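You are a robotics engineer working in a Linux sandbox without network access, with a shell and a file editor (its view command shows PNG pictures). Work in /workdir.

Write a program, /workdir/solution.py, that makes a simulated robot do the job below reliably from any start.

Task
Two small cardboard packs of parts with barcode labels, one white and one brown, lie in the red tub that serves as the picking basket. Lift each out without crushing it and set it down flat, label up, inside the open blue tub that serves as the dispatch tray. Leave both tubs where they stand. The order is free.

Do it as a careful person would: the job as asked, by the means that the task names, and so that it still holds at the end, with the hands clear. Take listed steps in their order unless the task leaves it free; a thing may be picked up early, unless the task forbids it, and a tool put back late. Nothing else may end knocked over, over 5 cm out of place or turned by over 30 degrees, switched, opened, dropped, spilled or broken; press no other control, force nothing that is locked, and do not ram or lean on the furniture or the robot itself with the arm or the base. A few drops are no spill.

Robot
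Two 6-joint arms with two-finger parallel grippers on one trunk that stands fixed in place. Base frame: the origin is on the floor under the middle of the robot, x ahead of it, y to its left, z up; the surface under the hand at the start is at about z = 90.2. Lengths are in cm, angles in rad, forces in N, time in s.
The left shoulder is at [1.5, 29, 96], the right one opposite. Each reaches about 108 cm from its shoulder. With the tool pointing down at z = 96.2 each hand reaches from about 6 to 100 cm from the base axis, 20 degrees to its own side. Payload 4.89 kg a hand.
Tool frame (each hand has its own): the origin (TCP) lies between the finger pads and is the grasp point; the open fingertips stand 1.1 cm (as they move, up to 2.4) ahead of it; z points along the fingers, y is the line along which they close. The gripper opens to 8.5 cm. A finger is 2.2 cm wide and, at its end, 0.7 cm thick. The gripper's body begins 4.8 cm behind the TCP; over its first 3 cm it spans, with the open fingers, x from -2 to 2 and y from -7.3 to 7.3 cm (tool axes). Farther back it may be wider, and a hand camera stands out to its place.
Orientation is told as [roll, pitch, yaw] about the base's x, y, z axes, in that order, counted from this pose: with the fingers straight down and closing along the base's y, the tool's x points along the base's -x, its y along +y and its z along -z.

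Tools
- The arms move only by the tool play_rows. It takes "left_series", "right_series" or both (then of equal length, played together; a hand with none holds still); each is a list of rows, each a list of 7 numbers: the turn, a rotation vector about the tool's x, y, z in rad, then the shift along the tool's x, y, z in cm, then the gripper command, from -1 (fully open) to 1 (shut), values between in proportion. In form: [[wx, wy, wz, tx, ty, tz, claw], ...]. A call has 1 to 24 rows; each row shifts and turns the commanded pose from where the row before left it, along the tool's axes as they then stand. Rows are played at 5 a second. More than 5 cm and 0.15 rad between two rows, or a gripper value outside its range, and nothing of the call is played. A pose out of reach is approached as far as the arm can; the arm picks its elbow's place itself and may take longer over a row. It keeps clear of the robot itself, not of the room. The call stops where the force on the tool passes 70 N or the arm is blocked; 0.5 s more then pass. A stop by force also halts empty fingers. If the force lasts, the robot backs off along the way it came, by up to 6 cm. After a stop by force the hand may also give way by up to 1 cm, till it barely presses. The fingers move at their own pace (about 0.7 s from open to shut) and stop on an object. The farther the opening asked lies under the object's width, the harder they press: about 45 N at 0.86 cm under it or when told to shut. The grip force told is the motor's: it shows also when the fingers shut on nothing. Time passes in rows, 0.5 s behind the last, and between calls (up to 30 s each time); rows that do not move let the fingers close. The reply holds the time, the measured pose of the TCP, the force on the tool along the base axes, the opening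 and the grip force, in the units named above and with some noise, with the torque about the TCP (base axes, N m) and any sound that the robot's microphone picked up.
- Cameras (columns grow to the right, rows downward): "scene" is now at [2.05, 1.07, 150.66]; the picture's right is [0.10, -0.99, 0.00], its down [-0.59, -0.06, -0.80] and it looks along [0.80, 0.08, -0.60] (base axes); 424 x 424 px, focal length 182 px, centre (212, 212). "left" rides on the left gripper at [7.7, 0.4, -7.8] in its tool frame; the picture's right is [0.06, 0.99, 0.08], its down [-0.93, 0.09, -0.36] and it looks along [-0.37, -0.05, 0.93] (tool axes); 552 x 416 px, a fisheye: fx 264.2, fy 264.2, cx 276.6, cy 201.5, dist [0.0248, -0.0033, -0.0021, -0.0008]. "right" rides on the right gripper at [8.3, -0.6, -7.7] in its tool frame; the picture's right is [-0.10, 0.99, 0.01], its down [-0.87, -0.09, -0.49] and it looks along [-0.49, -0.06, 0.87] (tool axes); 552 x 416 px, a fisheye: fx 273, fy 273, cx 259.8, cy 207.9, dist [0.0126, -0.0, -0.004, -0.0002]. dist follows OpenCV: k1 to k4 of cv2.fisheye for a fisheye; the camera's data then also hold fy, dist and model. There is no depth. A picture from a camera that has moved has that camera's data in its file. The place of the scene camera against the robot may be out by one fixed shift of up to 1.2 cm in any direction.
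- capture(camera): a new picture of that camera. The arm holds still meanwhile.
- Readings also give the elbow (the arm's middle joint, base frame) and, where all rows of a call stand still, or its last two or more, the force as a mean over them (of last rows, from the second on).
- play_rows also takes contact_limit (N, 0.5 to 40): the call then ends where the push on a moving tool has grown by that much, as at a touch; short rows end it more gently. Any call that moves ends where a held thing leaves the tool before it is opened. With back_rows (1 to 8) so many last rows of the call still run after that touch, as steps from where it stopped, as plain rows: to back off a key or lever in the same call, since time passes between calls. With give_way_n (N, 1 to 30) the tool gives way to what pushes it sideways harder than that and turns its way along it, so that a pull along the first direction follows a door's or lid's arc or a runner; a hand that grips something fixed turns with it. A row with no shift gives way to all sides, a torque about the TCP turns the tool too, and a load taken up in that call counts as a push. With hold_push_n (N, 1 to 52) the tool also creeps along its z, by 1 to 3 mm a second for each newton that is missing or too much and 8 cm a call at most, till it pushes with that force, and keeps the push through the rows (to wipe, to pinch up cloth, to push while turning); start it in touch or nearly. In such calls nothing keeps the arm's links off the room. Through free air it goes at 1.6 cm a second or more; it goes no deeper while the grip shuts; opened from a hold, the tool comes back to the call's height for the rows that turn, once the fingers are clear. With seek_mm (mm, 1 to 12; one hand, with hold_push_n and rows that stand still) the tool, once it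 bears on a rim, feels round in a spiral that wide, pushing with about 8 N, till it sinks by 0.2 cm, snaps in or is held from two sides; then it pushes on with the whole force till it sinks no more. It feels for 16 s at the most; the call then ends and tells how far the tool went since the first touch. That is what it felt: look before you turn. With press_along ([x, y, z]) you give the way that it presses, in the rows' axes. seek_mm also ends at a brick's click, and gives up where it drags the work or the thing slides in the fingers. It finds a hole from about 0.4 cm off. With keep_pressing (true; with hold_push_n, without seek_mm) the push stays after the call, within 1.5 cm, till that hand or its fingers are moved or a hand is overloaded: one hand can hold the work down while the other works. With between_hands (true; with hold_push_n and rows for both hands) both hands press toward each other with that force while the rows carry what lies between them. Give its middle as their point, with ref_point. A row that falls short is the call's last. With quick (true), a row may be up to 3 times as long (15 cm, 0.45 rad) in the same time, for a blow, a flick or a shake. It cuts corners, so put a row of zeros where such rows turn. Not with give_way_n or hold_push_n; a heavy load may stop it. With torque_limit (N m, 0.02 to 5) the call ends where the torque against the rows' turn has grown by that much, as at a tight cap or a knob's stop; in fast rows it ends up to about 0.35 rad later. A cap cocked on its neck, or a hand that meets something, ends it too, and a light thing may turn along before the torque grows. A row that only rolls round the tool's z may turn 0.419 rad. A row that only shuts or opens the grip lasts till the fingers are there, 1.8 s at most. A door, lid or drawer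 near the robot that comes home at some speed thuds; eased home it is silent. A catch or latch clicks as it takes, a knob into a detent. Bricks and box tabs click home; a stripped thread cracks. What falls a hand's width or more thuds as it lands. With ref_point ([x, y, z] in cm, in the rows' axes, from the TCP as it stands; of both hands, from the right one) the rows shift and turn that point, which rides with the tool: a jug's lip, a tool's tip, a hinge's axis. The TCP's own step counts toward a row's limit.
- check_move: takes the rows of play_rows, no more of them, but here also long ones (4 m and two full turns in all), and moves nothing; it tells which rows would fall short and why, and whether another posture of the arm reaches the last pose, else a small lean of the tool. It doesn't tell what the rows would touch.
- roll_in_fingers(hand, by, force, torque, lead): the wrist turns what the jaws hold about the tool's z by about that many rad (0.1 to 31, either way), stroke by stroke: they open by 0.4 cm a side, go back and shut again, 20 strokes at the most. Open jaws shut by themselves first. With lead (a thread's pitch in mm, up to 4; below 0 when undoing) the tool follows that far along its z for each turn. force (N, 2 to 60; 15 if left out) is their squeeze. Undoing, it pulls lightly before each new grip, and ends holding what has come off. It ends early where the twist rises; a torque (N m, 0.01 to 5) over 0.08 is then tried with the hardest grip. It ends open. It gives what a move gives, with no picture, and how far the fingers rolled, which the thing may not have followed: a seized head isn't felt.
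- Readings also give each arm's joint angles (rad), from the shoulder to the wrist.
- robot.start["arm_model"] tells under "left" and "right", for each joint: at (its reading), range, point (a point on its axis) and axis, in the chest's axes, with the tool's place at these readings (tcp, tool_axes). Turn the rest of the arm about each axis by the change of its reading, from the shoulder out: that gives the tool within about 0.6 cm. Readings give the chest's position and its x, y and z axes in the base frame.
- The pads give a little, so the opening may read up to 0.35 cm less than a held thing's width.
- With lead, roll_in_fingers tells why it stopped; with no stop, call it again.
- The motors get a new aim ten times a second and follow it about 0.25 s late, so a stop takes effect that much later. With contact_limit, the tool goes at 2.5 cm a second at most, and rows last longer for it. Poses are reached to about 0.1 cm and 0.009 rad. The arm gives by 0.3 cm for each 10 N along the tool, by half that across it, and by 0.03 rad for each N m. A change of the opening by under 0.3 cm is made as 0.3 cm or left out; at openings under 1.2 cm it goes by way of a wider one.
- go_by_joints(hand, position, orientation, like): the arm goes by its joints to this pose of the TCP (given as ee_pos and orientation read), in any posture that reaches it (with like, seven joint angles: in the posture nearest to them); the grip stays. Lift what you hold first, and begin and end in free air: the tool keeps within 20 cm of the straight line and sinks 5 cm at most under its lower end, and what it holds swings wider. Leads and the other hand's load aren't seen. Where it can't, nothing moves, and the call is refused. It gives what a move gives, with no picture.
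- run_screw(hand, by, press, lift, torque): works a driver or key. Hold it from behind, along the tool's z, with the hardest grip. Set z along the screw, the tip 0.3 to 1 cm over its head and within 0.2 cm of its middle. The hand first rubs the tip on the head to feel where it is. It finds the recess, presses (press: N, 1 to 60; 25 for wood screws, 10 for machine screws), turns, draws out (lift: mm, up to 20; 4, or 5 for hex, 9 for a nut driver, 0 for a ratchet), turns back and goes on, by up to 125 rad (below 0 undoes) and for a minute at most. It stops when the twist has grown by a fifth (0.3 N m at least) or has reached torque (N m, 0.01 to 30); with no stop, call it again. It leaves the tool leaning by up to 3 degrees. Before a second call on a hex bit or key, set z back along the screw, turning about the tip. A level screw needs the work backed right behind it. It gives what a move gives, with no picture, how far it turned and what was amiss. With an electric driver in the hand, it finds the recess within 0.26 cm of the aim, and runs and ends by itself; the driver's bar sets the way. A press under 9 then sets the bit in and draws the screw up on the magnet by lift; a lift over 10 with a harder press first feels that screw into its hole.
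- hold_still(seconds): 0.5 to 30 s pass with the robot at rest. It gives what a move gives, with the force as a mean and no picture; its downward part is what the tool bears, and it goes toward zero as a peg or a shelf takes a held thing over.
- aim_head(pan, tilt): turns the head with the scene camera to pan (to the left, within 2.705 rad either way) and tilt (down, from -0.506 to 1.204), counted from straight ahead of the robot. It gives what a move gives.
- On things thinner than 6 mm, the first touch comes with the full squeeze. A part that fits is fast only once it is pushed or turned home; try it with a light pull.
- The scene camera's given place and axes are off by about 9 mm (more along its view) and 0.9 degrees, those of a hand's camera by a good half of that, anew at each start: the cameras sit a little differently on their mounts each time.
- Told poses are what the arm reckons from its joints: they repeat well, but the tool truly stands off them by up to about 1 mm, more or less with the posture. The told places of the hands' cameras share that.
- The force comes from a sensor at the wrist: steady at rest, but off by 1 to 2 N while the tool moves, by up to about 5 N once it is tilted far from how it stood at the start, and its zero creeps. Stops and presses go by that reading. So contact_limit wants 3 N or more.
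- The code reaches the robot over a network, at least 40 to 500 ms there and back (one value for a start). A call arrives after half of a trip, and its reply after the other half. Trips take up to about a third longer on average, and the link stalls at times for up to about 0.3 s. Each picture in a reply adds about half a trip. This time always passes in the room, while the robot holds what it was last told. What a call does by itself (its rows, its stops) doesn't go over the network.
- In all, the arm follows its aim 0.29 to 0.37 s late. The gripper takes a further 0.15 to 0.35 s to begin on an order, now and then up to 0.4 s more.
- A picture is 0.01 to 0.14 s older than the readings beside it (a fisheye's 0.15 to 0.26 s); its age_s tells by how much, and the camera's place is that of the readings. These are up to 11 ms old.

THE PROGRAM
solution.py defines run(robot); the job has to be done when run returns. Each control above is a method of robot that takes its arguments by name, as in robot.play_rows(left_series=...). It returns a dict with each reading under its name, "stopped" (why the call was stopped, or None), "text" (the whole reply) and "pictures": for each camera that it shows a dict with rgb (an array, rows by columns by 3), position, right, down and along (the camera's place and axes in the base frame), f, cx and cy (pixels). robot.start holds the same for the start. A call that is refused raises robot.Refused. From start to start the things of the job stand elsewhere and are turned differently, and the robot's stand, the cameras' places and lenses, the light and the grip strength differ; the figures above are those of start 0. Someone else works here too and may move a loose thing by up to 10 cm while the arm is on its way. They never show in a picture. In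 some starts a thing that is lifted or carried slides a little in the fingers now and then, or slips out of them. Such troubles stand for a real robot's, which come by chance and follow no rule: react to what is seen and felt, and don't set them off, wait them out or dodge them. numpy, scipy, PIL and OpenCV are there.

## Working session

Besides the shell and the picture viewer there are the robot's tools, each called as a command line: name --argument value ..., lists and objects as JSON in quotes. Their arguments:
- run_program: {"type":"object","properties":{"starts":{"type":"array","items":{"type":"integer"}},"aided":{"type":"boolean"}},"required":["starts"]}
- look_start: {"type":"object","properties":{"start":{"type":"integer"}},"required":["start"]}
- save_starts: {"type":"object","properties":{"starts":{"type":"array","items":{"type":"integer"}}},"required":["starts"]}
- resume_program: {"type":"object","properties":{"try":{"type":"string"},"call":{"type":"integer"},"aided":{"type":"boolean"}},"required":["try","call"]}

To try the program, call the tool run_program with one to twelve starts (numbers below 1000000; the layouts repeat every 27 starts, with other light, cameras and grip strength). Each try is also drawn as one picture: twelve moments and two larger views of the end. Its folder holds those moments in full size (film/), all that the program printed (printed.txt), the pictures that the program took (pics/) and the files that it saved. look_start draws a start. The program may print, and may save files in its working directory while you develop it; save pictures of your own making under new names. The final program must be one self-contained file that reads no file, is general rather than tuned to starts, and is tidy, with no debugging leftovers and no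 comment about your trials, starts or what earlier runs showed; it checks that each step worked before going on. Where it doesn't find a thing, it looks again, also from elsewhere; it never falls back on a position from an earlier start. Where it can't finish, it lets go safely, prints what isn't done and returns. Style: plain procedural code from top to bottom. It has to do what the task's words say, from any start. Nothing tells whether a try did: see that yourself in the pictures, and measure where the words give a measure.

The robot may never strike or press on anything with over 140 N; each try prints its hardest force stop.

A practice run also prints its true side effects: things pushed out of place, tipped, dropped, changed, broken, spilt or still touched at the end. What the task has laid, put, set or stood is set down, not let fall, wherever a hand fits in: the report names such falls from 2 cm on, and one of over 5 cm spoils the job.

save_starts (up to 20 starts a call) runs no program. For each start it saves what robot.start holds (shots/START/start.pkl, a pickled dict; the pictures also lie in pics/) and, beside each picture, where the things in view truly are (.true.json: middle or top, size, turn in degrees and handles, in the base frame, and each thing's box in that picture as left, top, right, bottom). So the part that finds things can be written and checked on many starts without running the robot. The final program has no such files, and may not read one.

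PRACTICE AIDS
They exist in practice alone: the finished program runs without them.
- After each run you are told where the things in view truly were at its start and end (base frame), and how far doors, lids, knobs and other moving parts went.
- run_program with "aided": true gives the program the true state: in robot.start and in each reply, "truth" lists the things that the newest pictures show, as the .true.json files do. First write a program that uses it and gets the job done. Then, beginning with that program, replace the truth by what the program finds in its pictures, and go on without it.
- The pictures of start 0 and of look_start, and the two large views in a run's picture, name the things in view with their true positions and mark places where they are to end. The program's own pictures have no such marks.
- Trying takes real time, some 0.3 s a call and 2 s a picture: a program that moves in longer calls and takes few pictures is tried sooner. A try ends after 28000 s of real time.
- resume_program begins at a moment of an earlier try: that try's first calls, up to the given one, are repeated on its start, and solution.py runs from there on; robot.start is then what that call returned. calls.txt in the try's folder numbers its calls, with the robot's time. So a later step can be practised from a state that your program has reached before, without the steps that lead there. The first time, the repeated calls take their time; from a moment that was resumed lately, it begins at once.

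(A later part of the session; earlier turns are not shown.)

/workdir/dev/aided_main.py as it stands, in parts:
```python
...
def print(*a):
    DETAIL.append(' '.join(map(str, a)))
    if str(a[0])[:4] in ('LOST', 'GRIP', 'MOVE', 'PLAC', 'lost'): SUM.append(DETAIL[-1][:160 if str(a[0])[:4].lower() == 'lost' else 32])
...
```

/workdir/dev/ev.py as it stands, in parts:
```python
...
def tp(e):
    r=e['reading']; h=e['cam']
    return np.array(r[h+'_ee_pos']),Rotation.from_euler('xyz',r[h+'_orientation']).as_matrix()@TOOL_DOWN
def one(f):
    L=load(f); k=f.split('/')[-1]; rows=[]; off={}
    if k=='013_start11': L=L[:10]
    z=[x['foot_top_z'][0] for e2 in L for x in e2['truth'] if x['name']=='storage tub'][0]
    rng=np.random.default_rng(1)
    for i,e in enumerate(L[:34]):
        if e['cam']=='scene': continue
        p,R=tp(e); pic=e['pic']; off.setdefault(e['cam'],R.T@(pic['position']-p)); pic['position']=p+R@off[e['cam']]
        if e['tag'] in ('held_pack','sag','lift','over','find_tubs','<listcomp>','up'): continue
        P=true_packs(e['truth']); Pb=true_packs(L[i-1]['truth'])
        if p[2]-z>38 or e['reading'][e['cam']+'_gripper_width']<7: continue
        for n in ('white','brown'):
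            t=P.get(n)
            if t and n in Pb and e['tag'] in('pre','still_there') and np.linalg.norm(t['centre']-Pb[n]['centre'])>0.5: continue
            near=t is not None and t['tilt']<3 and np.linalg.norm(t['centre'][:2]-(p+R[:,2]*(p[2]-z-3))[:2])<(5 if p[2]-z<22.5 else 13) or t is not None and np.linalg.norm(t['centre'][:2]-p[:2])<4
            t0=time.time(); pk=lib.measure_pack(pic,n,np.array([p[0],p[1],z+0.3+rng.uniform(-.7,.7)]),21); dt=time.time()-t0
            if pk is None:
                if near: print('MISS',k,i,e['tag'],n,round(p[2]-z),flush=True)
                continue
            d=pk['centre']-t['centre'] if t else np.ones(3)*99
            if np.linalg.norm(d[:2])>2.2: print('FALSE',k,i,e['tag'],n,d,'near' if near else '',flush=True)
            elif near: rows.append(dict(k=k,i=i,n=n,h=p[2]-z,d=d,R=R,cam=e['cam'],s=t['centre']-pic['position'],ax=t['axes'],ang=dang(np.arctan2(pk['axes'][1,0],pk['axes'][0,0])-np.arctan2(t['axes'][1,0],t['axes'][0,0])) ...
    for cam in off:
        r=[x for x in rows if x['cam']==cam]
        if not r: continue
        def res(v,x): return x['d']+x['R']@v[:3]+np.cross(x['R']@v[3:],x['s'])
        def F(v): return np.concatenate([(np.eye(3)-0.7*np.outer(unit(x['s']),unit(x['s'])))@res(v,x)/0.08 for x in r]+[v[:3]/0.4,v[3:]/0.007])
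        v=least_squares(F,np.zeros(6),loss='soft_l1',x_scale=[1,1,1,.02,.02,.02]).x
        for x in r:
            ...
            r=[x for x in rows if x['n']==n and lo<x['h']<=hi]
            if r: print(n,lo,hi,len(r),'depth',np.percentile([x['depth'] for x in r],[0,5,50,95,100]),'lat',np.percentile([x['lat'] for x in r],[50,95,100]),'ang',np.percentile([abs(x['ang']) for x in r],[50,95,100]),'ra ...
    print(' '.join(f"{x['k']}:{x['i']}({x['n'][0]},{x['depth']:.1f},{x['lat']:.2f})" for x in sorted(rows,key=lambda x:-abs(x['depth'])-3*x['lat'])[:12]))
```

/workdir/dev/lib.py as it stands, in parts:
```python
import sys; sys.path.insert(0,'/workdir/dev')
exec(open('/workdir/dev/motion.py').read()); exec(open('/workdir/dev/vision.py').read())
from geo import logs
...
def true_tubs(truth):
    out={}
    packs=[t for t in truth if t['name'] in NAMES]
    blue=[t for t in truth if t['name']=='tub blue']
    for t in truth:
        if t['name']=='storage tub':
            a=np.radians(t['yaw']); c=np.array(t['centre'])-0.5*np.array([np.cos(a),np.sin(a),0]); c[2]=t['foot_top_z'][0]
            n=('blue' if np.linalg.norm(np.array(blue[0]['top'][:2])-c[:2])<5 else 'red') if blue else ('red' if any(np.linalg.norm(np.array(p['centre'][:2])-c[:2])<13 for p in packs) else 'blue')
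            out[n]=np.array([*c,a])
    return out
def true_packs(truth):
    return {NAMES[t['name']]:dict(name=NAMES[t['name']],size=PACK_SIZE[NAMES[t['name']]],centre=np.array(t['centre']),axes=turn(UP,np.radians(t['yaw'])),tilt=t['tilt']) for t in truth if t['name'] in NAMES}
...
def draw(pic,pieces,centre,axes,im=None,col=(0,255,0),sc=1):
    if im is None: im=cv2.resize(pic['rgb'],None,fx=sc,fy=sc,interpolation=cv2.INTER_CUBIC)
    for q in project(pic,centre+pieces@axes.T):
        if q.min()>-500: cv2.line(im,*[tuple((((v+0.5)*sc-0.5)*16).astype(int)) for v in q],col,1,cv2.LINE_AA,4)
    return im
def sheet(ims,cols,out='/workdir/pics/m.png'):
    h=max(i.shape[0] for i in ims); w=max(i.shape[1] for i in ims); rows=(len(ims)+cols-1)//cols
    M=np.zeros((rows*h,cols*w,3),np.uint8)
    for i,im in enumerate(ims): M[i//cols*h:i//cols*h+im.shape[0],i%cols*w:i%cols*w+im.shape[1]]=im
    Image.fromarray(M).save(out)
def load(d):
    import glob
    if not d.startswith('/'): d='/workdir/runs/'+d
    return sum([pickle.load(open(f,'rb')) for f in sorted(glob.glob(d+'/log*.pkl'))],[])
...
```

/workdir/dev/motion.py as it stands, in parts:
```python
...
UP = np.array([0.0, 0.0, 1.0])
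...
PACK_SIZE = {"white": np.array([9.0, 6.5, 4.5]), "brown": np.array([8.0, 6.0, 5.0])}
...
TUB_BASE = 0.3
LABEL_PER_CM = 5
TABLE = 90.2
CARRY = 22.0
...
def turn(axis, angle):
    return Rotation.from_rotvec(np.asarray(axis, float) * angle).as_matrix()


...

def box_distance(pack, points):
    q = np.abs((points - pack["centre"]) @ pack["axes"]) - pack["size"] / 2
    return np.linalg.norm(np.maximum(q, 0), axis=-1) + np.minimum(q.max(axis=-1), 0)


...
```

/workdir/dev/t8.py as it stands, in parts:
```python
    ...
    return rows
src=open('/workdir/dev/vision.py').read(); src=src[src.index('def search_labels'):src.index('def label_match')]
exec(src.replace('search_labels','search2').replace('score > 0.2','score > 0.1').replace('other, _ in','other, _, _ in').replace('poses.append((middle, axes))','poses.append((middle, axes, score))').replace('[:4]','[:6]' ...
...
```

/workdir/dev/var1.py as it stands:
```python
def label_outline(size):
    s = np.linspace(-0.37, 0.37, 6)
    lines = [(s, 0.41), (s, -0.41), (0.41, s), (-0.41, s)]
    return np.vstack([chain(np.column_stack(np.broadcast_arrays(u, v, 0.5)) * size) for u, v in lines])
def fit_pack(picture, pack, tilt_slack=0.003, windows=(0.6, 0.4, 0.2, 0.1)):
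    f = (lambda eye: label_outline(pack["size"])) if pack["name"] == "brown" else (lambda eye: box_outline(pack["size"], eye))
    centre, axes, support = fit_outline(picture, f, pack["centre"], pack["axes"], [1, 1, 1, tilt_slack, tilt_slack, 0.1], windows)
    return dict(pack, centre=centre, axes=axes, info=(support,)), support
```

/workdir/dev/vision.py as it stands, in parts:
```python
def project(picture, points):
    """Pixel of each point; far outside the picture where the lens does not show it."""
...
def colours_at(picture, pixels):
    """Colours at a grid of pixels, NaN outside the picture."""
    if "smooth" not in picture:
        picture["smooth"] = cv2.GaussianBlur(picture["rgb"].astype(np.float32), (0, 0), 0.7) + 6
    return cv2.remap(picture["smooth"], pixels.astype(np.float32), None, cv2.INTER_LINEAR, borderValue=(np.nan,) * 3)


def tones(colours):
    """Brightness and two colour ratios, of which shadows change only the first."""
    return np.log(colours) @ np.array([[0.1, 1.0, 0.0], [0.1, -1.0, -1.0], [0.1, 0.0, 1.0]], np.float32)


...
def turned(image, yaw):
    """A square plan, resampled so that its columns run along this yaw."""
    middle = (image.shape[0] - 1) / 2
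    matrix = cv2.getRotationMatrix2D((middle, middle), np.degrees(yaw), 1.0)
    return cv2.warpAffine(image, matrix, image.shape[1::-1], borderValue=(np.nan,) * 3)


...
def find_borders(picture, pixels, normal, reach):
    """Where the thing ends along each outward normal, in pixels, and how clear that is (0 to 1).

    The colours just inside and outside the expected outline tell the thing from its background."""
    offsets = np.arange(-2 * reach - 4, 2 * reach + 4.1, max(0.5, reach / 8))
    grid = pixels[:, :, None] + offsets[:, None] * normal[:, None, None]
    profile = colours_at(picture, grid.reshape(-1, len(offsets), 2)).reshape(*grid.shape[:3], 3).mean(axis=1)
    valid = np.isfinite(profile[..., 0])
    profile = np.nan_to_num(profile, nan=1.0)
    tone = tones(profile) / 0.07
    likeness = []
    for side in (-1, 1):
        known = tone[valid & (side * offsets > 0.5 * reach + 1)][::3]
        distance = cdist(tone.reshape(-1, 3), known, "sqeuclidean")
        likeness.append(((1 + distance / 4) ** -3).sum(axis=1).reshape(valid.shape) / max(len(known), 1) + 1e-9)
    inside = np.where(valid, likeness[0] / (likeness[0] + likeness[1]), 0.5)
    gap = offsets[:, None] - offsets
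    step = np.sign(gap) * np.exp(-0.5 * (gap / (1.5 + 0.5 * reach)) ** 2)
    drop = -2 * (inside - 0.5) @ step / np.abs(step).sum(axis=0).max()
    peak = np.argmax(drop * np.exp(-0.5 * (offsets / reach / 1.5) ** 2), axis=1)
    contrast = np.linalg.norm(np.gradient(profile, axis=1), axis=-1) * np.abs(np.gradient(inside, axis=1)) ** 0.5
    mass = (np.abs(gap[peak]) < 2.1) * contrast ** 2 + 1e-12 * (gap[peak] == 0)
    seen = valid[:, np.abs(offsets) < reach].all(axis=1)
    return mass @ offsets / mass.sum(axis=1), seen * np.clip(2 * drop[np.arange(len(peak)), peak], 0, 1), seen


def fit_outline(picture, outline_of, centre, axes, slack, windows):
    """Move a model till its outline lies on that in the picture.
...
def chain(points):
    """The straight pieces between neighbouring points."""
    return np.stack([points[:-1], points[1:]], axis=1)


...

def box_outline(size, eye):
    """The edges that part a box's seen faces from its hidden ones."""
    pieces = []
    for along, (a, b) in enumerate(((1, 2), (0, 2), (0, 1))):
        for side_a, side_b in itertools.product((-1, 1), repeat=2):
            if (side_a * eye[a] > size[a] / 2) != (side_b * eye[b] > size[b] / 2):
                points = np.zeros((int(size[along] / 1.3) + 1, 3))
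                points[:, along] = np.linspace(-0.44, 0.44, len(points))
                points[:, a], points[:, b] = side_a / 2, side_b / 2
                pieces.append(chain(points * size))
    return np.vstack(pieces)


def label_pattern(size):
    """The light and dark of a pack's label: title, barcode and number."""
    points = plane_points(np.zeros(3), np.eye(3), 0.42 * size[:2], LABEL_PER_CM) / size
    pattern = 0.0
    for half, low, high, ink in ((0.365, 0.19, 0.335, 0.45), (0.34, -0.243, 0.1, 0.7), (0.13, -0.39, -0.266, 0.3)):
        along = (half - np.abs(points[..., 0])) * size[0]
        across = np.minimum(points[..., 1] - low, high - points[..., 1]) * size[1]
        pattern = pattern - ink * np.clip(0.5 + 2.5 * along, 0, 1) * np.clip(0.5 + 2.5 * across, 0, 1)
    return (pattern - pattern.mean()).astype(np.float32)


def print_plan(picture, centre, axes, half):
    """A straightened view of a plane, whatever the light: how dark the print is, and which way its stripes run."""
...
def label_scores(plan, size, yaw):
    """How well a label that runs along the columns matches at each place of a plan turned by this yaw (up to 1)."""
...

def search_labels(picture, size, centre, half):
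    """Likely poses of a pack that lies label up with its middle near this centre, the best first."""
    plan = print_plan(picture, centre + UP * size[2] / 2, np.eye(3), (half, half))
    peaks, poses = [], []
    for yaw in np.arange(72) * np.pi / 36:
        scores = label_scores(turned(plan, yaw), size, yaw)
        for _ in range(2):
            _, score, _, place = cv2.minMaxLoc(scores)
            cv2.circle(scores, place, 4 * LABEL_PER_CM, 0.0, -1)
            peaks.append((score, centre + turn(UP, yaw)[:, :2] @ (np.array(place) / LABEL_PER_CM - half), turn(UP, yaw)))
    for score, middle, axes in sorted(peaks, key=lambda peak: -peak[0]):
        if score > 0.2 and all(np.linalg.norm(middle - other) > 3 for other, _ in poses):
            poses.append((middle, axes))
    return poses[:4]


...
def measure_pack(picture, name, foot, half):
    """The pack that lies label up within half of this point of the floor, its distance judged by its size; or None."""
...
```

View /workdir/pics/m.png

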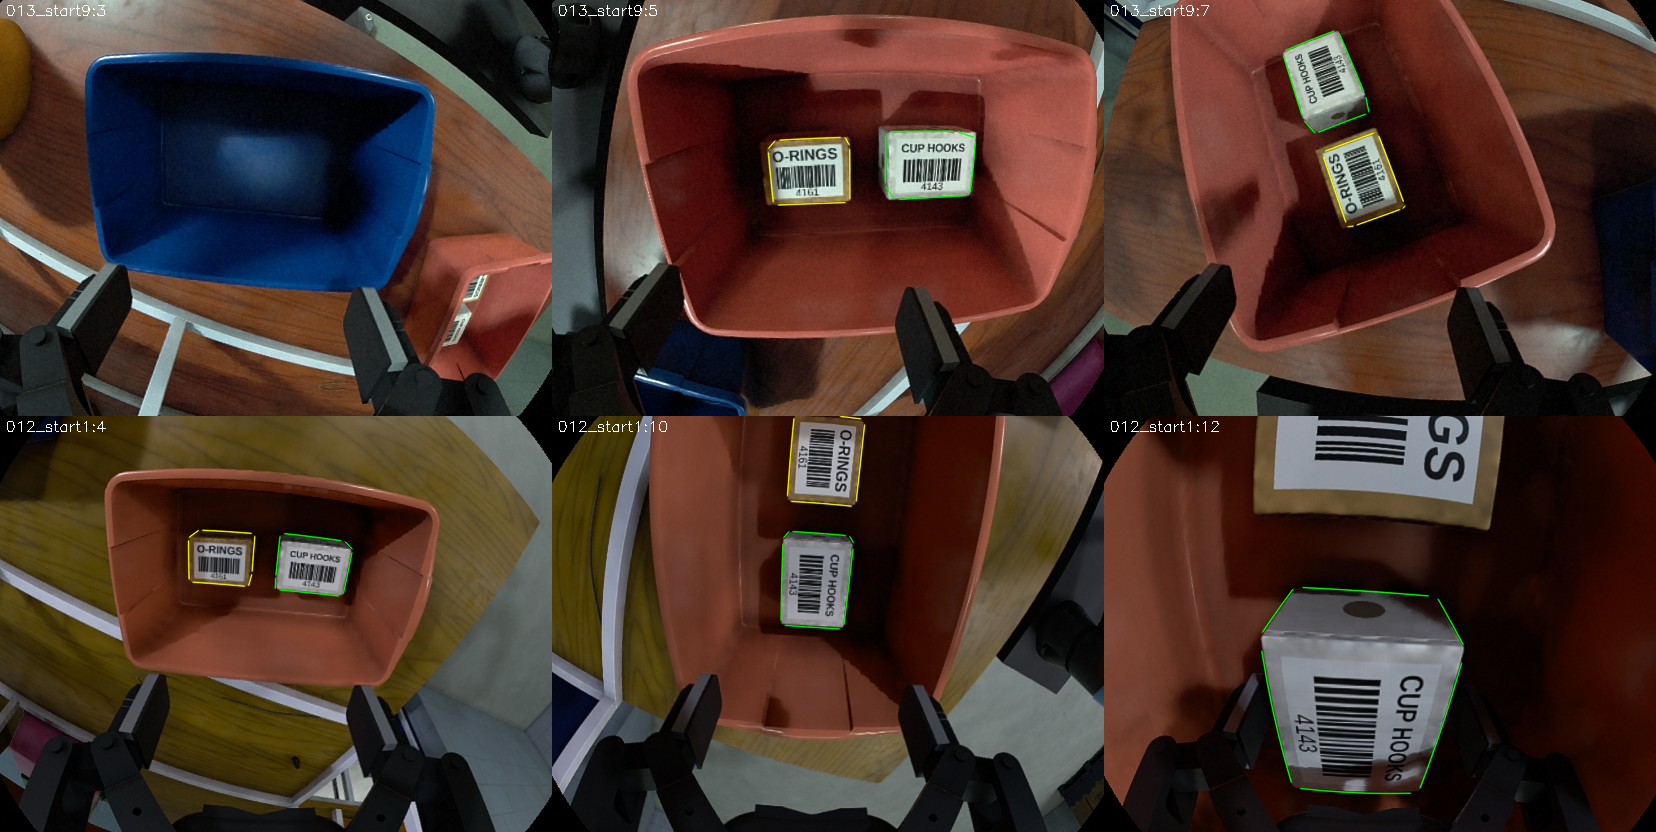

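```bash
cd /workdir/dev && cp vision.py vision_v2.py && cp main.py main_v2.py && cp motion.py motion_v2.py && python3 - <<'E'
s=open('vision.py').read()
a=s.index('def box_outline'); b=s.index('def label_pattern')
s=s[:b]+'''def label_outline(size):
    """The edges of the label on a pack's top."""
    run = np.linspace(-0.36, 0.36, 6)
    lines = [(run, LABEL_HALF), (run, -LABEL_HALF), (LABEL_HALF, run), (-LABEL_HALF, run)]
    return np.vstack([chain(np.column_stack(np.broadcast_arrays(u, v, 0.5)) * size) for u, v in lines])


'''+s[b:]
s=s.replace("return mass @ offsets / mass.sum(axis=1), seen","return mass @ offsets / mass.sum(axis=1) - BLOOM, seen")
a=s.index('def search_labels')
s=s[:a]+'''def search_labels(picture, centre, half):
    """Likely middles and axes of labels that lie level near this centre, the best first."""
    plan = print_plan(picture, centre, np.eye(3), (half, half))
    peaks, poses = [], []
    for yaw in np.arange(72) * np.pi / 36:
        view = turned(plan, yaw)
        scores = np.maximum(*(label_scores(view, size, yaw) for size in PACK_SIZE.values()))
        for _ in range(2):
            _, score, _, place = cv2.minMaxLoc(scores)
            cv2.circle(scores, place, 4 * LABEL_PER_CM, 0.0, -1)
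            axes = turn(UP, yaw)
            peaks.append((score, centre + axes[:, :2] @ (np.array(place) / LABEL_PER_CM - half), axes))
    for score, middle, axes in sorted(peaks, key=lambda peak: -peak[0]):
        if score > 0.2 and all(np.linalg.norm(middle - other) > 3 for other, _ in poses):
            poses.append((middle, axes))
    return poses[:4]


def label_match(picture, pack):
    """How well the label shows on the pack's top (up to 1)."""
    scores = label_scores(print_plan(picture, pack_top(pack), pack["axes"], (6, 6)), pack["size"], 0.0)
    middle = len(scores) // 2
    return scores[middle - 1:middle + 2, middle - 1:middle + 2].max()


def card_tint(picture, pack):
    """How much browner than the label the card round it is; NaN where much of it is out of the picture."""
    edge, tints = label_outline(pack["size"] * [1, 1, 0]) @ pack["axes"].T, []
    for scale in (1.13, 0.93):
        tone = tones(colours_at(picture, project(picture, pack_top(pack) + scale * edge)))
        tints.append(tone[..., 1] - tone[..., 2])
    steps = tints[0] - tints[1]
    return np.nanmedian(steps) if np.isfinite(steps).mean() > 0.85 else np.nan


def fit_pack(picture, pack, tilt_slack=0.003, windows=(0.6, 0.4, 0.2, 0.1)):
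    """The pack's pose from the outline of its white part in one picture, and how well that shows there."""
    def outline(eye):
        return label_outline(pack["size"]) if pack["name"] == "brown" else box_outline(0.977 * pack["size"], eye)

    slack = [1, 1, 1, tilt_slack, tilt_slack, 0.1]
    centre, axes, support = fit_outline(picture, outline, pack["centre"], pack["axes"], slack, windows)
    return dict(pack, centre=centre, axes=axes), support


def pack_at(picture, name, top, axes):
    """This pack, fitted to a label near top, with a score; None if outline, print or colour speak against it."""
    size, best = PACK_SIZE[name], None
    for along in (0.0, 1.1, -1.1, 2.2, -2.2):
        guess = {"name": name, "size": size, "centre": top - UP * size[2] / 2 + along * axes[:, 0], "axes": axes}
        pack, support = fit_pack(picture, guess)
        tint = card_tint(picture, pack)
        if support > 0.65 and (tint > 0.2 if name == "brown" else abs(tint) < 0.2):
            label = label_match(picture, pack)
            score = support + label - 0.03 * (pack_top(pack)[2] - top[2]) ** 2
            if label > 0.2 and score > (best["score"] if best else 1.05):
                best = dict(pack, score=score, info=(support, label, tint, score))
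    return best and fit_pack(picture, best, windows=(0.3, 0.2, 0.1))[0]


def measure_packs(picture, foot, half, known=()):
    """The packs that lie label up within half of this point of the floor, their distances judged by their sizes."""
    found = {}
    labels = search_labels(picture, foot + UP * LABEL_HEIGHT, half)
    for top, axes in labels + [(pack_top(pack), pack["axes"]) for pack in known]:
        pack = pack_at(picture, "brown", top, axes) or pack_at(picture, "white", top, axes)
        if pack and (pack["name"] not in found or pack["score"] > found[pack["name"]]["score"]):
            found[pack["name"]] = pack
    return found
'''
open('vision.py','w').write(s)
m=open('motion.py').read()
m=m.replace("LABEL_PER_CM = 5\n","LABEL_HALF = 0.402\nLABEL_HEIGHT = 5.0\nLABEL_PER_CM = 5\nBLOOM = 0.85\n")
m=m.replace('''def box_distance(pack, points):''','''def pack_top(pack):
    return pack["centre"] + pack["axes"][:, 2] * pack["size"][2] / 2


def box_distance(pack, points):''')
open('motion.py','w').write(m)
e=open('ev.py').read()
e=e.replace("""        for n in ('white','brown'):
            t=P.get(n)""","""        t0=time.time(); found=lib.measure_packs(pic,np.array([p[0],p[1],z+rng.uniform(-.7,.7)]),21); dt=time.time()-t0
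        for n in ('white','brown'):
            t=P.get(n)""")
e=e.replace("t0=time.time(); pk=lib.measure_pack(pic,n,np.array([p[0],p[1],z+0.3+rng.uniform(-.7,.7)]),21); dt=time.time()-t0","pk=found.get(n)")
e=e.replace("np.percentile([x['info'] for x in r],[0,5,50],axis=0).T.ravel()","np.percentile([x['info'] for x in r],[0,5,50,100],axis=0).T.round(2).tolist()").replace("'near' if near else '',flush","'near' if near else '',pk.get('info'),flush")
open('ev.py','w').write(e)
E
time OMP_NUM_THREADS=1 timeout 570 python3 ev.py 01
```

```text
FALSE 011_start1 5 calibrate white [ 1.   -3.43 -0.45] near (np.float64(0.7275852176491924), np.float64(0.3516548143155052), np.float32(0.022883415), np.float64(1.078547333850549))
MISS 011_start1 17 still_there white 9
FALSE 011_start1 17 still_there brown [-3.85  9.45  1.91]  (np.float64(0.7594538079855), np.float64(0.4533312059724634), np.float32(0.93182015), np.float64(1.1206253143179112))
MISS 011_start1 18 still_there white 3
FALSE 011_start1 18 still_there brown [-3.91  9.3   0.54]  (np.float64(0.7549314122589628), np.float64(0.4324291123492424), np.float32(0.5659916), np.float64(1.1514784596106333))
MISS 011_start11 19 still_there brown 3
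MISS 011_start11 26 still_there brown 3
MISS 011_start11 31 still_there brown 3
MISS 011_start12 27 still_there white 4
FALSE 011_start12 27 still_there brown [-5.58 30.74  1.46]  (np.float64(0.8686208612148814), np.float64(0.4024369779547763), np.float32(1.036345), np.float64(1.1450926907342143))
FALSE 011_start29 23 carry white [-1.14 -2.97 -0.17]  (np.float64(0.7959140274983885), np.float64(0.46241393685440596), np.float32(0.015603542), np.float64(1.257805569018942))
MISS 011_start8 19 still_there brown 4
FALSE 012_start1 5 calibrate white [ 1.01 -3.42 -0.43] near (np.float64(0.7270090471654777), np.float64(0.3481913726030575), np.float32(0.024785995), np.float64(1.0745965062504386))
MISS 012_start3 11 still_there white 9
FALSE 012_start3 11 still_there brown [-1.81  9.6   1.95]  (np.float64(0.9442820827989508), np.float64(0.32542584776147243), np.float32(0.85517883), np.float64(1.1338638323821892))
MISS 012_start3 12 still_there white 3
FALSE 012_start3 12 still_there brown [-1.76  9.6   0.5 ]  (np.float64(0.8950490896656295), np.float64(0.24368894288787454), np.float32(0.66448665), np.float64(1.0748876019533227))
FALSE 012_start32 5 calibrate white [-0.25 -3.06  0.03]  (np.float64(0.6967275312034427), np.float64(0.3997510024818804), np.float32(0.027231455), np.float64(1.0947483598252596))
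MISS 012_start3 25 still_there brown 3
MISS 012_start32 11 still_there white 9
FALSE 012_start32 11 still_there brown [0.81 9.23 2.1 ]  (np.float64(0.7457342699384445), np.float64(0.46486188427102304), np.float32(0.6403961), np.float64(1.0563955263227498))
FALSE 012_start32 21 transfer white [-3.52  1.08  0.05]  (np.float64(0.7845559913986011), np.float64(0.3589948325684482), np.float32(0.039562702), np.float64(1.1433789161171204))
MISS 013_start4 11 look_down brown 31
MISS 013_start4 12 look_down brown 27
MISS 013_start4 14 look_down brown 31
MISS 013_start4 17 look_down brown 31
MISS 013_start4 24 look_down brown 31
MISS 013_start4 27 look_down brown 31
MISS 013_start4 30 look_down brown 31
MISS 013_start9 18 still_there white 9
FALSE 013_start9 18 still_there brown [14.92 -4.1   0.99]  (np.float64(0.7311229304207938), np.float64(0.5322034059328714), np.float32(0.27876425), np.float64(1.2142641123987545))
white 0 6 11 depth [-0.09 -0.09 -0.06  0.11  0.12] lat [0.05 0.08 0.08] ang [0.35 1.17 1.23] raw% 1.83 t 0.94 [[0.86, 0.87, 0.94, 0.96], [0.52, 0.55, 0.69, 0.8], [0.03, 0.04, 0.05, 0.08], [1.41, 1.46, 1.61, 1.75]]
white 6 15 14 depth [-0.19 -0.18 -0.08  0.1   0.12] lat [0.05 0.1  0.11] ang [0.61 1.1  1.1 ] raw% 0.21 t 0.94 [[0.87, 0.87, 0.9, 0.93], [0.53, 0.61, 0.76, 0.85], [0.03, 0.03, 0.04, 0.06], [1.4, 1.5, 1.64, 1.77]]
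white 15 25 55 depth [-0.64 -0.46 -0.13  0.43  3.26] lat [0.07 0.22 0.61] ang [0.32 1.22 1.62] raw% 0.3 t 0.92 [[0.72, 0.75, 0.93, 0.99], [0.51, 0.58, 0.77, 0.83], [0.01, 0.02, 0.04, 0.07], [1.31, 1.46, 1.64, 1.77]]
white 25 40 79 depth [-0.59 -0.57 -0.27  0.1   0.36] lat [0.05 0.12 0.15] ang [0.53 1.37 2.47] raw% -0.52 t 0.9 [[0.73, 0.78, 0.98, 0.99], [0.38, 0.42, 0.69, 0.81], [0.01, 0.02, 0.04, 0.09], [1.19, 1.33, 1.65, 1.8]]
brown 0 6 13 depth [-0.01  0.01  0.08  0.17  0.21] lat [0.05 0.09 0.1 ] ang [0.39 0.9  0.91] raw% 3.06 t 0.89 [[0.93, 0.94, 0.95, 0.99], [0.31, 0.32, 0.67, 0.78], [0.7, 0.7, 0.82, 1.11], [1.25, 1.26, 1.61, 1.71]]
brown 6 15 24 depth [-0.13 -0.09  0.07  0.25  0.28] lat [0.04 0.11 0.12] ang [0.42 0.83 0.9 ] raw% 0.54 t 0.89 [[0.91, 0.92, 0.93, 0.99], [0.39, 0.56, 0.75, 0.82], [0.59, 0.6, 0.82, 1.19], [1.3, 1.45, 1.69, 1.77]]
brown 15 25 97 depth [-0.2  -0.07  0.05  0.17  0.21] lat [0.06 0.15 0.22] ang [0.33 0.97 1.16] raw% 0.38 t 0.9 [[0.93, 0.94, 0.97, 1.0], [0.43, 0.54, 0.71, 0.81], [0.5, 0.59, 0.7, 1.09], [1.37, 1.49, 1.68, 1.8]]
brown 25 40 72 depth [-0.24 -0.15  0.07  0.46  0.51] lat [0.06 0.1  0.15] ang [0.4  1.04 1.13] raw% 0.56 t 0.89 [[0.96, 0.97, 0.98, 1.0], [0.3, 0.32, 0.64, 0.75], [0.45, 0.56, 0.63, 0.92], [1.28, 1.29, 1.61, 1.72]]
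013_start9:5(w,3.3,0.61) 011_start0:26(w,-0.3,0.32) 012_start3:10(w,-0.4,0.27) 010_start13:6(w,-0.6,0.18) 012_start3:29(w,-0.6,0.15) 013_start9:10(w,0.5,0.16) 012_start3:5(w,0.4,0.16) 011_start5:24(w,-0.6,0.10) 013_start9:9(w,-0.6,0.09) 011_start3:4(w,-0.6,0.08) 012_start1:6(w,-0.6,0.06) 012_start1:9(w,-0.4,0.12)
real	2m52.748s
user	5m15.826s
sys	0m1.732s
```

```bash
cd /workdir/dev && cat > show.py <<'E'
from lib import *
ims=[]
for a in sys.argv[1:]:
    k,i=a.split(':'); L=load(k); e=L[int(i)]; pic=e['pic']; p=np.array(e['reading'][e['cam']+'_ee_pos']) if e['cam']!='scene' else np.array([50,0,0])
    im=pic['rgb'].copy()
    F=measure_packs(pic,np.array([p[0],p[1],e.get('table') or [x['foot_top_z'][0] for x in e['truth'] if x['name']=='storage tub'][0]]),19)
    for n,col in (('white',(0,255,0)),('brown',(255,255,0))):
        pk=F.get(n)
        if pk:
            draw(pic,box_outline(pk['size'],(pic['position']-pk['centre'])@pk['axes']),pk['centre'],pk['axes'],im,col)
            print(a,n,pk['centre'],np.round(pk.get('info',0),2))
    cv2.putText(im,a,(5,15),0,0.5,(255,255,255)); ims.append(im)
sheet(ims,3)
E
OMP_NUM_THREADS=1 python3 show.py 013_start4:11 013_start4:12 011_start11:19 011_start8:19 012_start3:25 012_start3:11 012_start1:5 013_start9:5 012_start32:21
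```

```text
013_start4:11 white [63.54 -9.93 92.87] [0.98 0.74 0.02 1.72]
013_start4:12 white [63.55 -9.91 93.06] [0.99 0.8  0.02 1.8 ]
013_start4:12 brown [ 56.04 -24.42  92.61] [0.98 0.31 0.61 1.28]
011_start11:19 brown [50.81 48.43 92.51] [0.95 0.31 0.8  1.25]
011_start8:19 brown [53.93 43.55 92.77] [0.96 0.52 0.66 1.48]
012_start3:25 brown [49.41  0.75 92.07] [0.98 0.67 0.86 1.66]
012_start3:11 white [49.12  7.01 91.98] [0.87 0.76 0.06 1.63]
012_start1:5 white [61.38 49.86 92.29] [0.73 0.35 0.02 1.06]
012_start1:5 brown [64.63 41.41 92.29] [0.98 0.81 0.7  1.79]
013_start9:5 white [62.72 43.61 93.1 ] [0.73 0.81 0.05 1.53]
013_start9:5 brown [51.52 38.78 93.48] [0.99 0.76 0.7  1.73]
012_start32:21 white [69.39 59.12 93.6 ] [0.78 0.34 0.04 1.12]
012_start32:21 brown [61.17 61.56 93.32] [0.96 0.57 0.65 1.53]
```

View /workdir/pics/m.png

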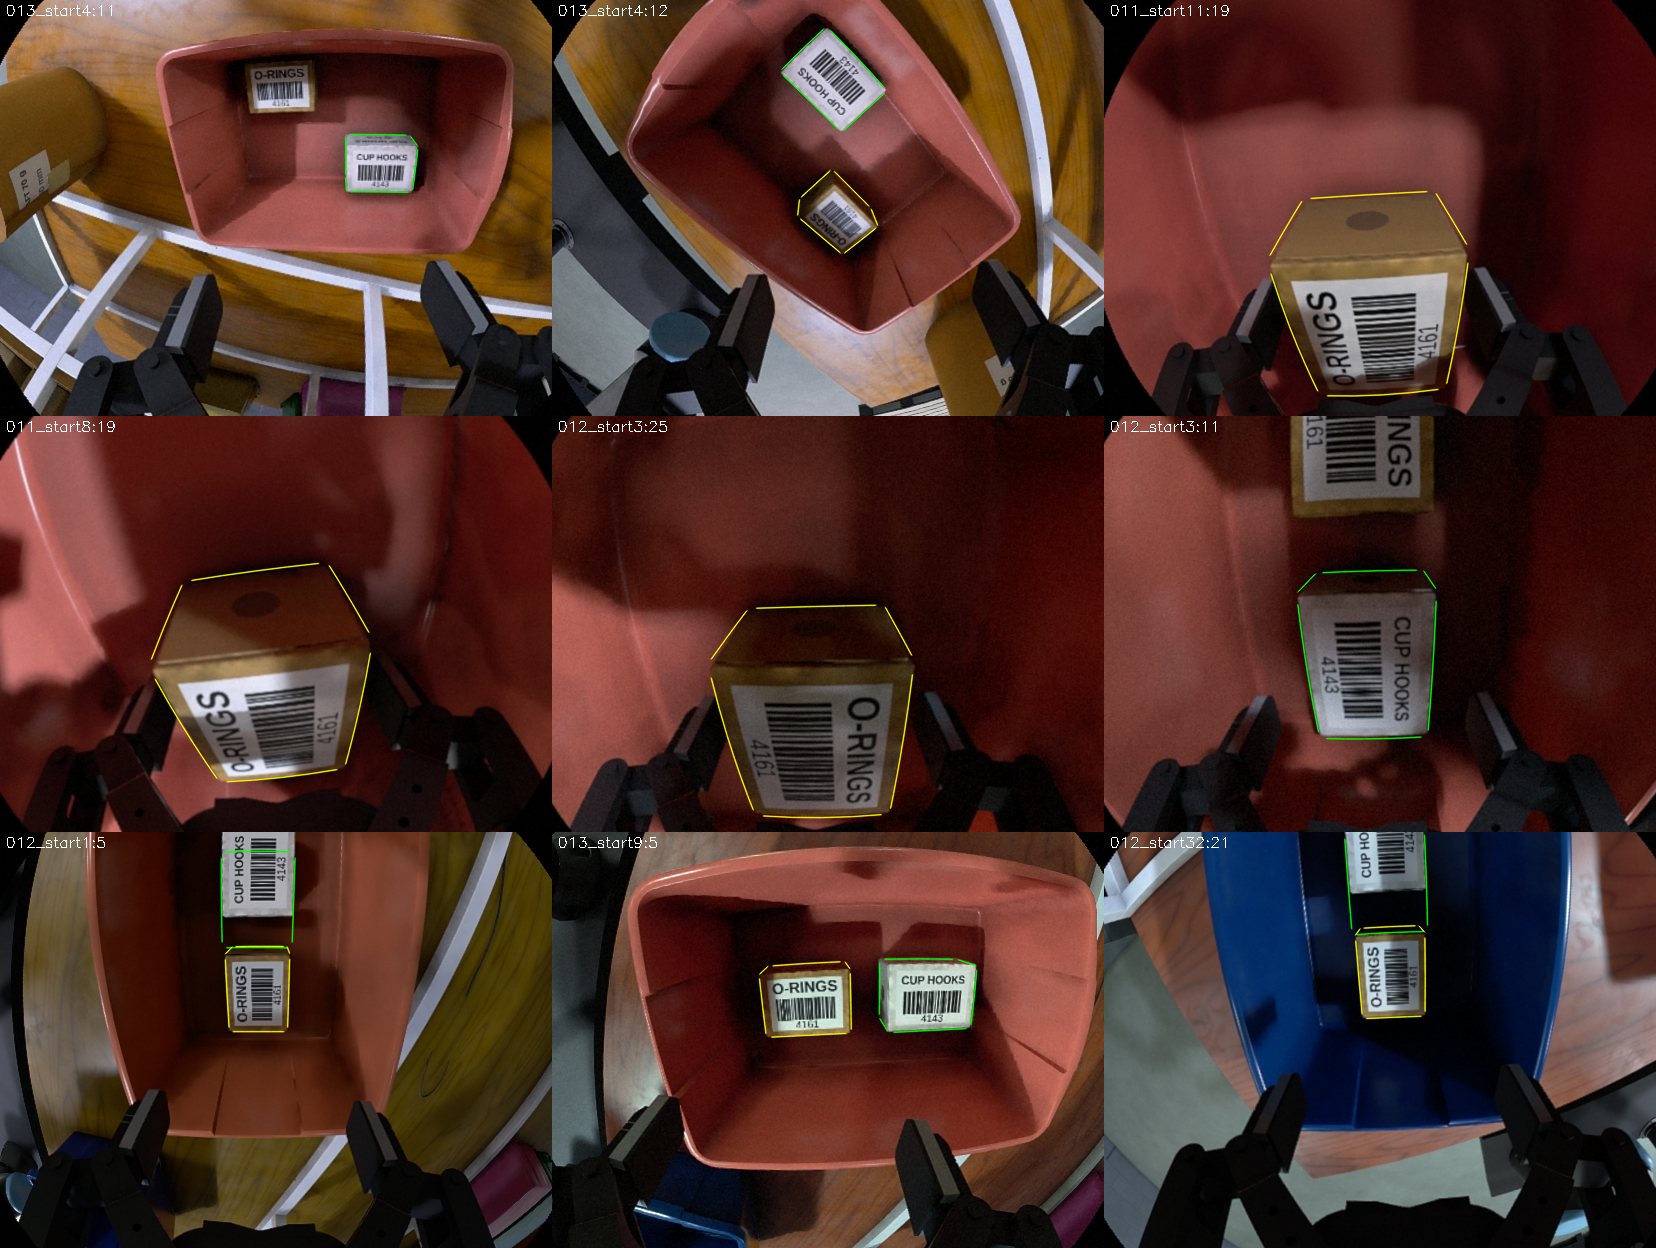

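```bash
cd /workdir/dev && python3 - <<'E'
s=open('vision.py').read()
s=s.replace('''    scores = label_scores(print_plan(picture, pack_top(pack), pack["axes"], (6, 6)), pack["size"], 0.0)
    middle = len(scores) // 2
    return scores[middle - 1:middle + 2, middle - 1:middle + 2].max()
''','''    plan = print_plan(picture, pack_top(pack), pack["axes"], (6, 6))
    middle = slice(len(plan) // 2 - 1, len(plan) // 2 + 2)
    return max(label_scores(view, pack["size"], 0.0)[middle, middle].max() for view in (plan, plan[::-1, ::-1]))
''').replace('"""How well the label shows on the pack\'s top (up to 1)."""','"""How well the label shows on the pack\'s top, either way round (up to 1)."""')
s=s.replace('''        pack = pack_at(picture, "brown", top, axes) or pack_at(picture, "white", top, axes)
''','''        fits = filter(None, (pack_at(picture, name, top, axes) for name in PACK_SIZE))
        pack = max(fits, key=lambda fit: fit["score"], default=None)
''')
open('vision.py','w').write(s)
E
cat > /tmp/d.py <<'E'
import sys; sys.path.insert(0,'/workdir/dev')
from lib import *
for k,i in (('013_start4',11),('013_start4',14)):
    e=load(k)[i]; pic=e['pic']; p=np.array(e['reading'][e['cam']+'_ee_pos'])
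    print({n:(t['centre'],np.degrees(np.arctan2(t['axes'][1,0],t['axes'][0,0])),t['tilt']) for n,t in true_packs(e['truth']).items()})
    for top,ax in search_labels(pic,np.array([p[0],p[1],e['table']+5]),19):
        print(top,np.degrees(np.arctan2(ax[1,0],ax[0,0])),[(n,(pack_at(pic,n,top,ax) or {}).get('info')) for n in PACK_SIZE])
pl=print_plan(pic,np.array([p[0],p[1],e['table']+5]),np.eye(3),(19,19))
im=np.hstack([(1+pl[...,0]).clip(0,1),(0.5+0.5*pl[...,1]).clip(0,1)]); Image.fromarray(cv2.resize((im*255).astype(np.uint8),None,fx=4,fy=4)).save('/workdir/pics/m.png')
E
OMP_NUM_THREADS=1 python3 /tmp/d.py
```

```text
{'brown': (array([ 56. , -24.1,  93.1]), np.float64(103.0), 0), 'white': (array([63.6, -9.9, 92.9]), np.float64(104.0), 0)}
[63.51 -9.97 95.34] 105.00000000000001 [('white', (np.float64(0.983665130602948), np.float64(0.7401507430122153), np.float32(0.021395445), np.float64(1.7225315866677713))), ('brown', None)]
[ 53.64 -35.03  95.34] 9.999999999999998 [('white', None), ('brown', None)]
[42.02 -4.75 95.34] 15.000000000000002 [('white', None), ('brown', None)]
[ 53.64 -25.97  95.34] -155.00000000000006 [('white', None), ('brown', None)]
{'brown': (array([ 56. , -24.1,  93.1]), np.float64(103.0), 0), 'white': (array([63.6, -9.9, 92.9]), np.float64(104.0), 0)}
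[ 63.49 -10.06  95.34] 105.00000000000001 [('white', (np.float64(0.9842134913732367), np.float64(0.7410075783015192), np.float32(0.02244687), np.float64(1.7236200338090581))), ('brown', None)]
[40.   -4.87 95.34] 0.0 [('white', None), ('brown', None)]
[ 53.83 -36.22  95.34] 59.99999999999999 [('white', None), ('brown', None)]
[62.24 -6.3  95.34] 109.99999999999999 [('white', None), ('brown', None)]
```

View /workdir/pics/m.png

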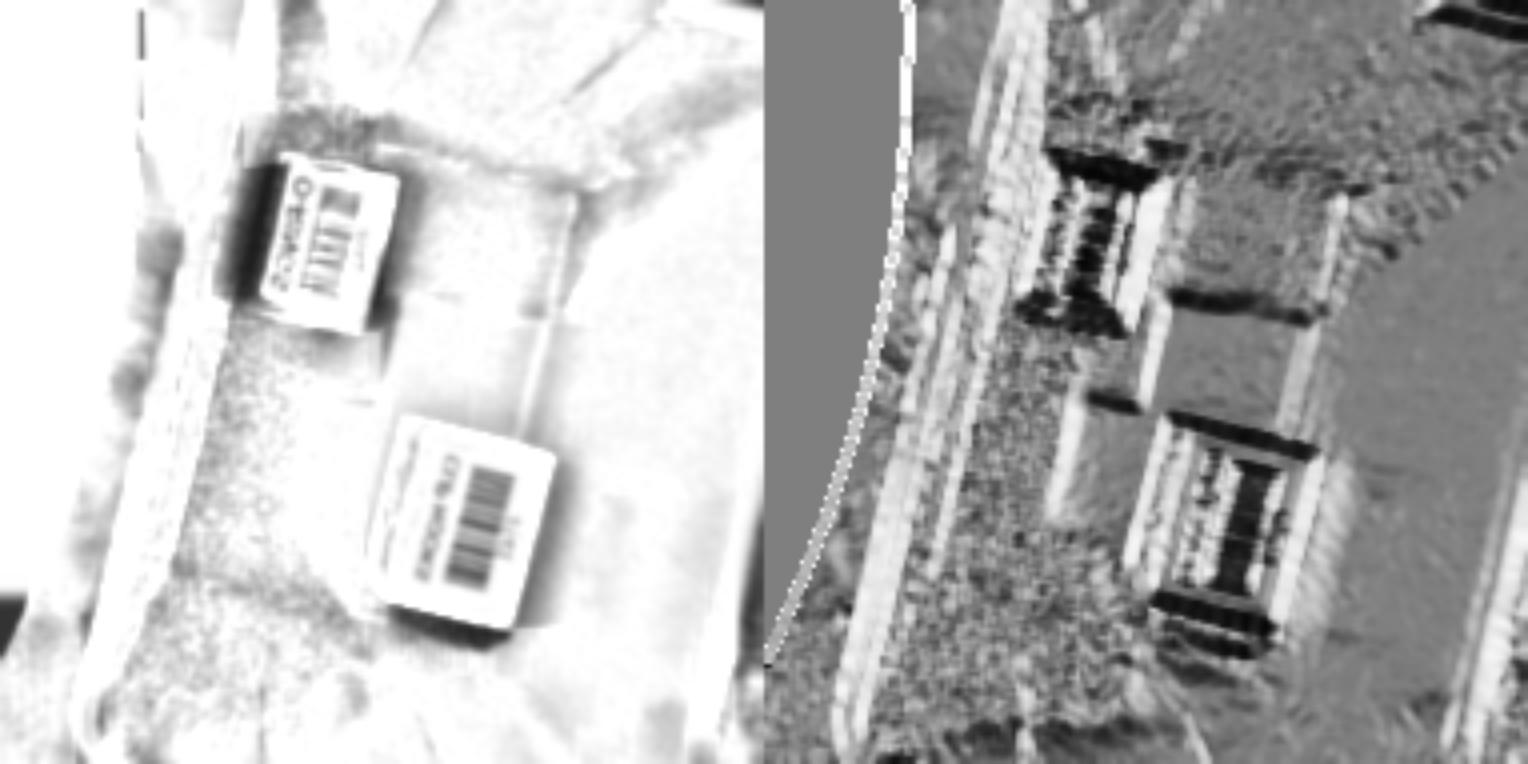

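```bash
cd /workdir/dev && cat > /tmp/avg.py <<'E'
import sys; sys.path.insert(0,'/workdir/dev')
from lib import *
rows=pickle.load(open('/tmp/rows.pkl','rb'))
acc={'white':[],'brown':[]}; cache={}; S=[]
from ev import tp
for x in rows:
    if x['k'] not in cache:
        cache={x['k']:load(x['k'])}; off={}
        for e in cache[x['k']]:
            if e['cam']!='scene':
                p,R=tp(e); pic=e['pic']; off.setdefault(e['cam'],R.T@(pic['position']-p)); pic['position']=p+R@off[e['cam']]
    e=cache[x['k']][x['i']]; t=true_packs(e['truth'])[x['n']]
    pk=dict(t,centre=t['centre']+x['d'],axes=turn(UP,np.radians(x['ang']))@t['axes'])
    pl=print_plan(e['pic'],pack_top(pk),pk['axes'],(6,6)); acc[x['n']].append(pl); e['pic'].pop('smooth')
pickle.dump(acc,open('/tmp/acc.pkl','wb'))
ims=[]
for n in acc:
    m=np.mean(acc[n],axis=0); P=label_pattern(PACK_SIZE[n]); Q=np.zeros(m.shape[:2]); h,w=P.shape; Q[30-h//2:30+h//2+1,30-w//2:30+w//2+1]=1+P-P.max()
    ims.append(np.hstack([(1+1.5*m[...,0]).clip(0,1),(0.5+0.5*m[...,1]).clip(0,1),Q.clip(0,1)]))
Image.fromarray(cv2.resize((np.vstack(ims)*255).astype(np.uint8),None,fx=7,fy=7,interpolation=0)).save('/workdir/pics/m.png')
E
OMP_NUM_THREADS=1 python3 /tmp/avg.py
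```

```text
(no output)
```

View /workdir/pics/m.png

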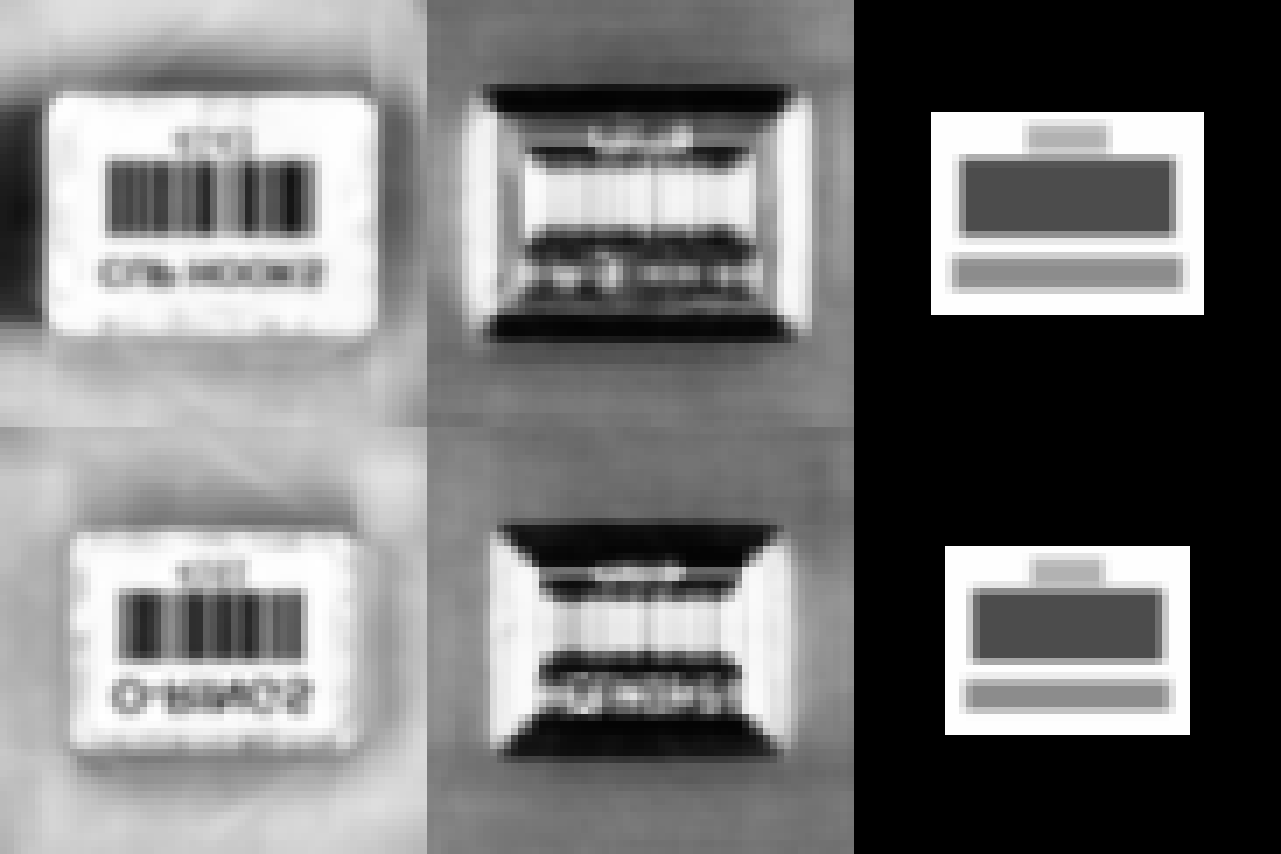

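```bash
cd /workdir/dev && cat > /tmp/w.py <<'E'
import sys; sys.path.insert(0,'/workdir/dev')
import lib
from lib import *
acc=pickle.load(open('/tmp/acc.pkl','rb'))
e=load('013_start4')[11]; t=true_packs(e['truth'])['brown']; pk=fit_pack(e['pic'],t)[0]; ex=print_plan(e['pic'],pack_top(pk),pk['axes'],(6,6))
src=open('/workdir/dev/vision.py').read()
for w in ('0.42','0.40','[0.4,0.37]','[0.38,0.35]'):
    exec(src.replace('0.42 * size[:2]',f'{w} * size[:2]'),lib.__dict__)
    for n in acc:
        s=[lib.label_scores(pl,PACK_SIZE[n],0)[29:32,29:32].max() for pl in acc[n]]
        f=[lib.label_scores(pl[::-1,::-1],PACK_SIZE[n],0)[20:41,20:41].max() for pl in acc[n]]
        print(w,n,lib.label_pattern(PACK_SIZE[n]).shape,np.percentile(s,[0,2,5,20,50]),'flipped',np.percentile(f,[50,100]),lib.label_scores(ex,PACK_SIZE[n],0)[29:32,29:32].max())
E
OMP_NUM_THREADS=1 python3 /tmp/w.py
```

```text
0.42 white (29, 39) [0.37 0.41 0.5  0.64 0.72] flipped [0.45 0.68] 0.12404004959238589
0.42 brown (27, 35) [0.29 0.31 0.39 0.58 0.69] flipped [0.45 0.63] 0.2700705026909077
0.40 white (27, 37) [0.4  0.42 0.49 0.63 0.72] flipped [0.53 0.7 ] 0.24548941092041074
0.40 brown (25, 33) [0.3  0.32 0.42 0.58 0.69] flipped [0.5  0.66] 0.37719639167511965
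[0.4,0.37] white (25, 37) [0.44 0.46 0.51 0.67 0.75] flipped [0.62 0.74] 0.346087327386068
[0.4,0.37] brown (23, 33) [0.3  0.31 0.41 0.57 0.69] flipped [0.57 0.68] 0.3806873949108284
[0.38,0.35] white (23, 35) [0.41 0.45 0.5  0.66 0.74] flipped [0.65 0.76] 0.3413748524213707
[0.38,0.35] brown (21, 31) [0.26 0.28 0.4  0.56 0.68] flipped [0.59 0.69] 0.3516843382732016
```

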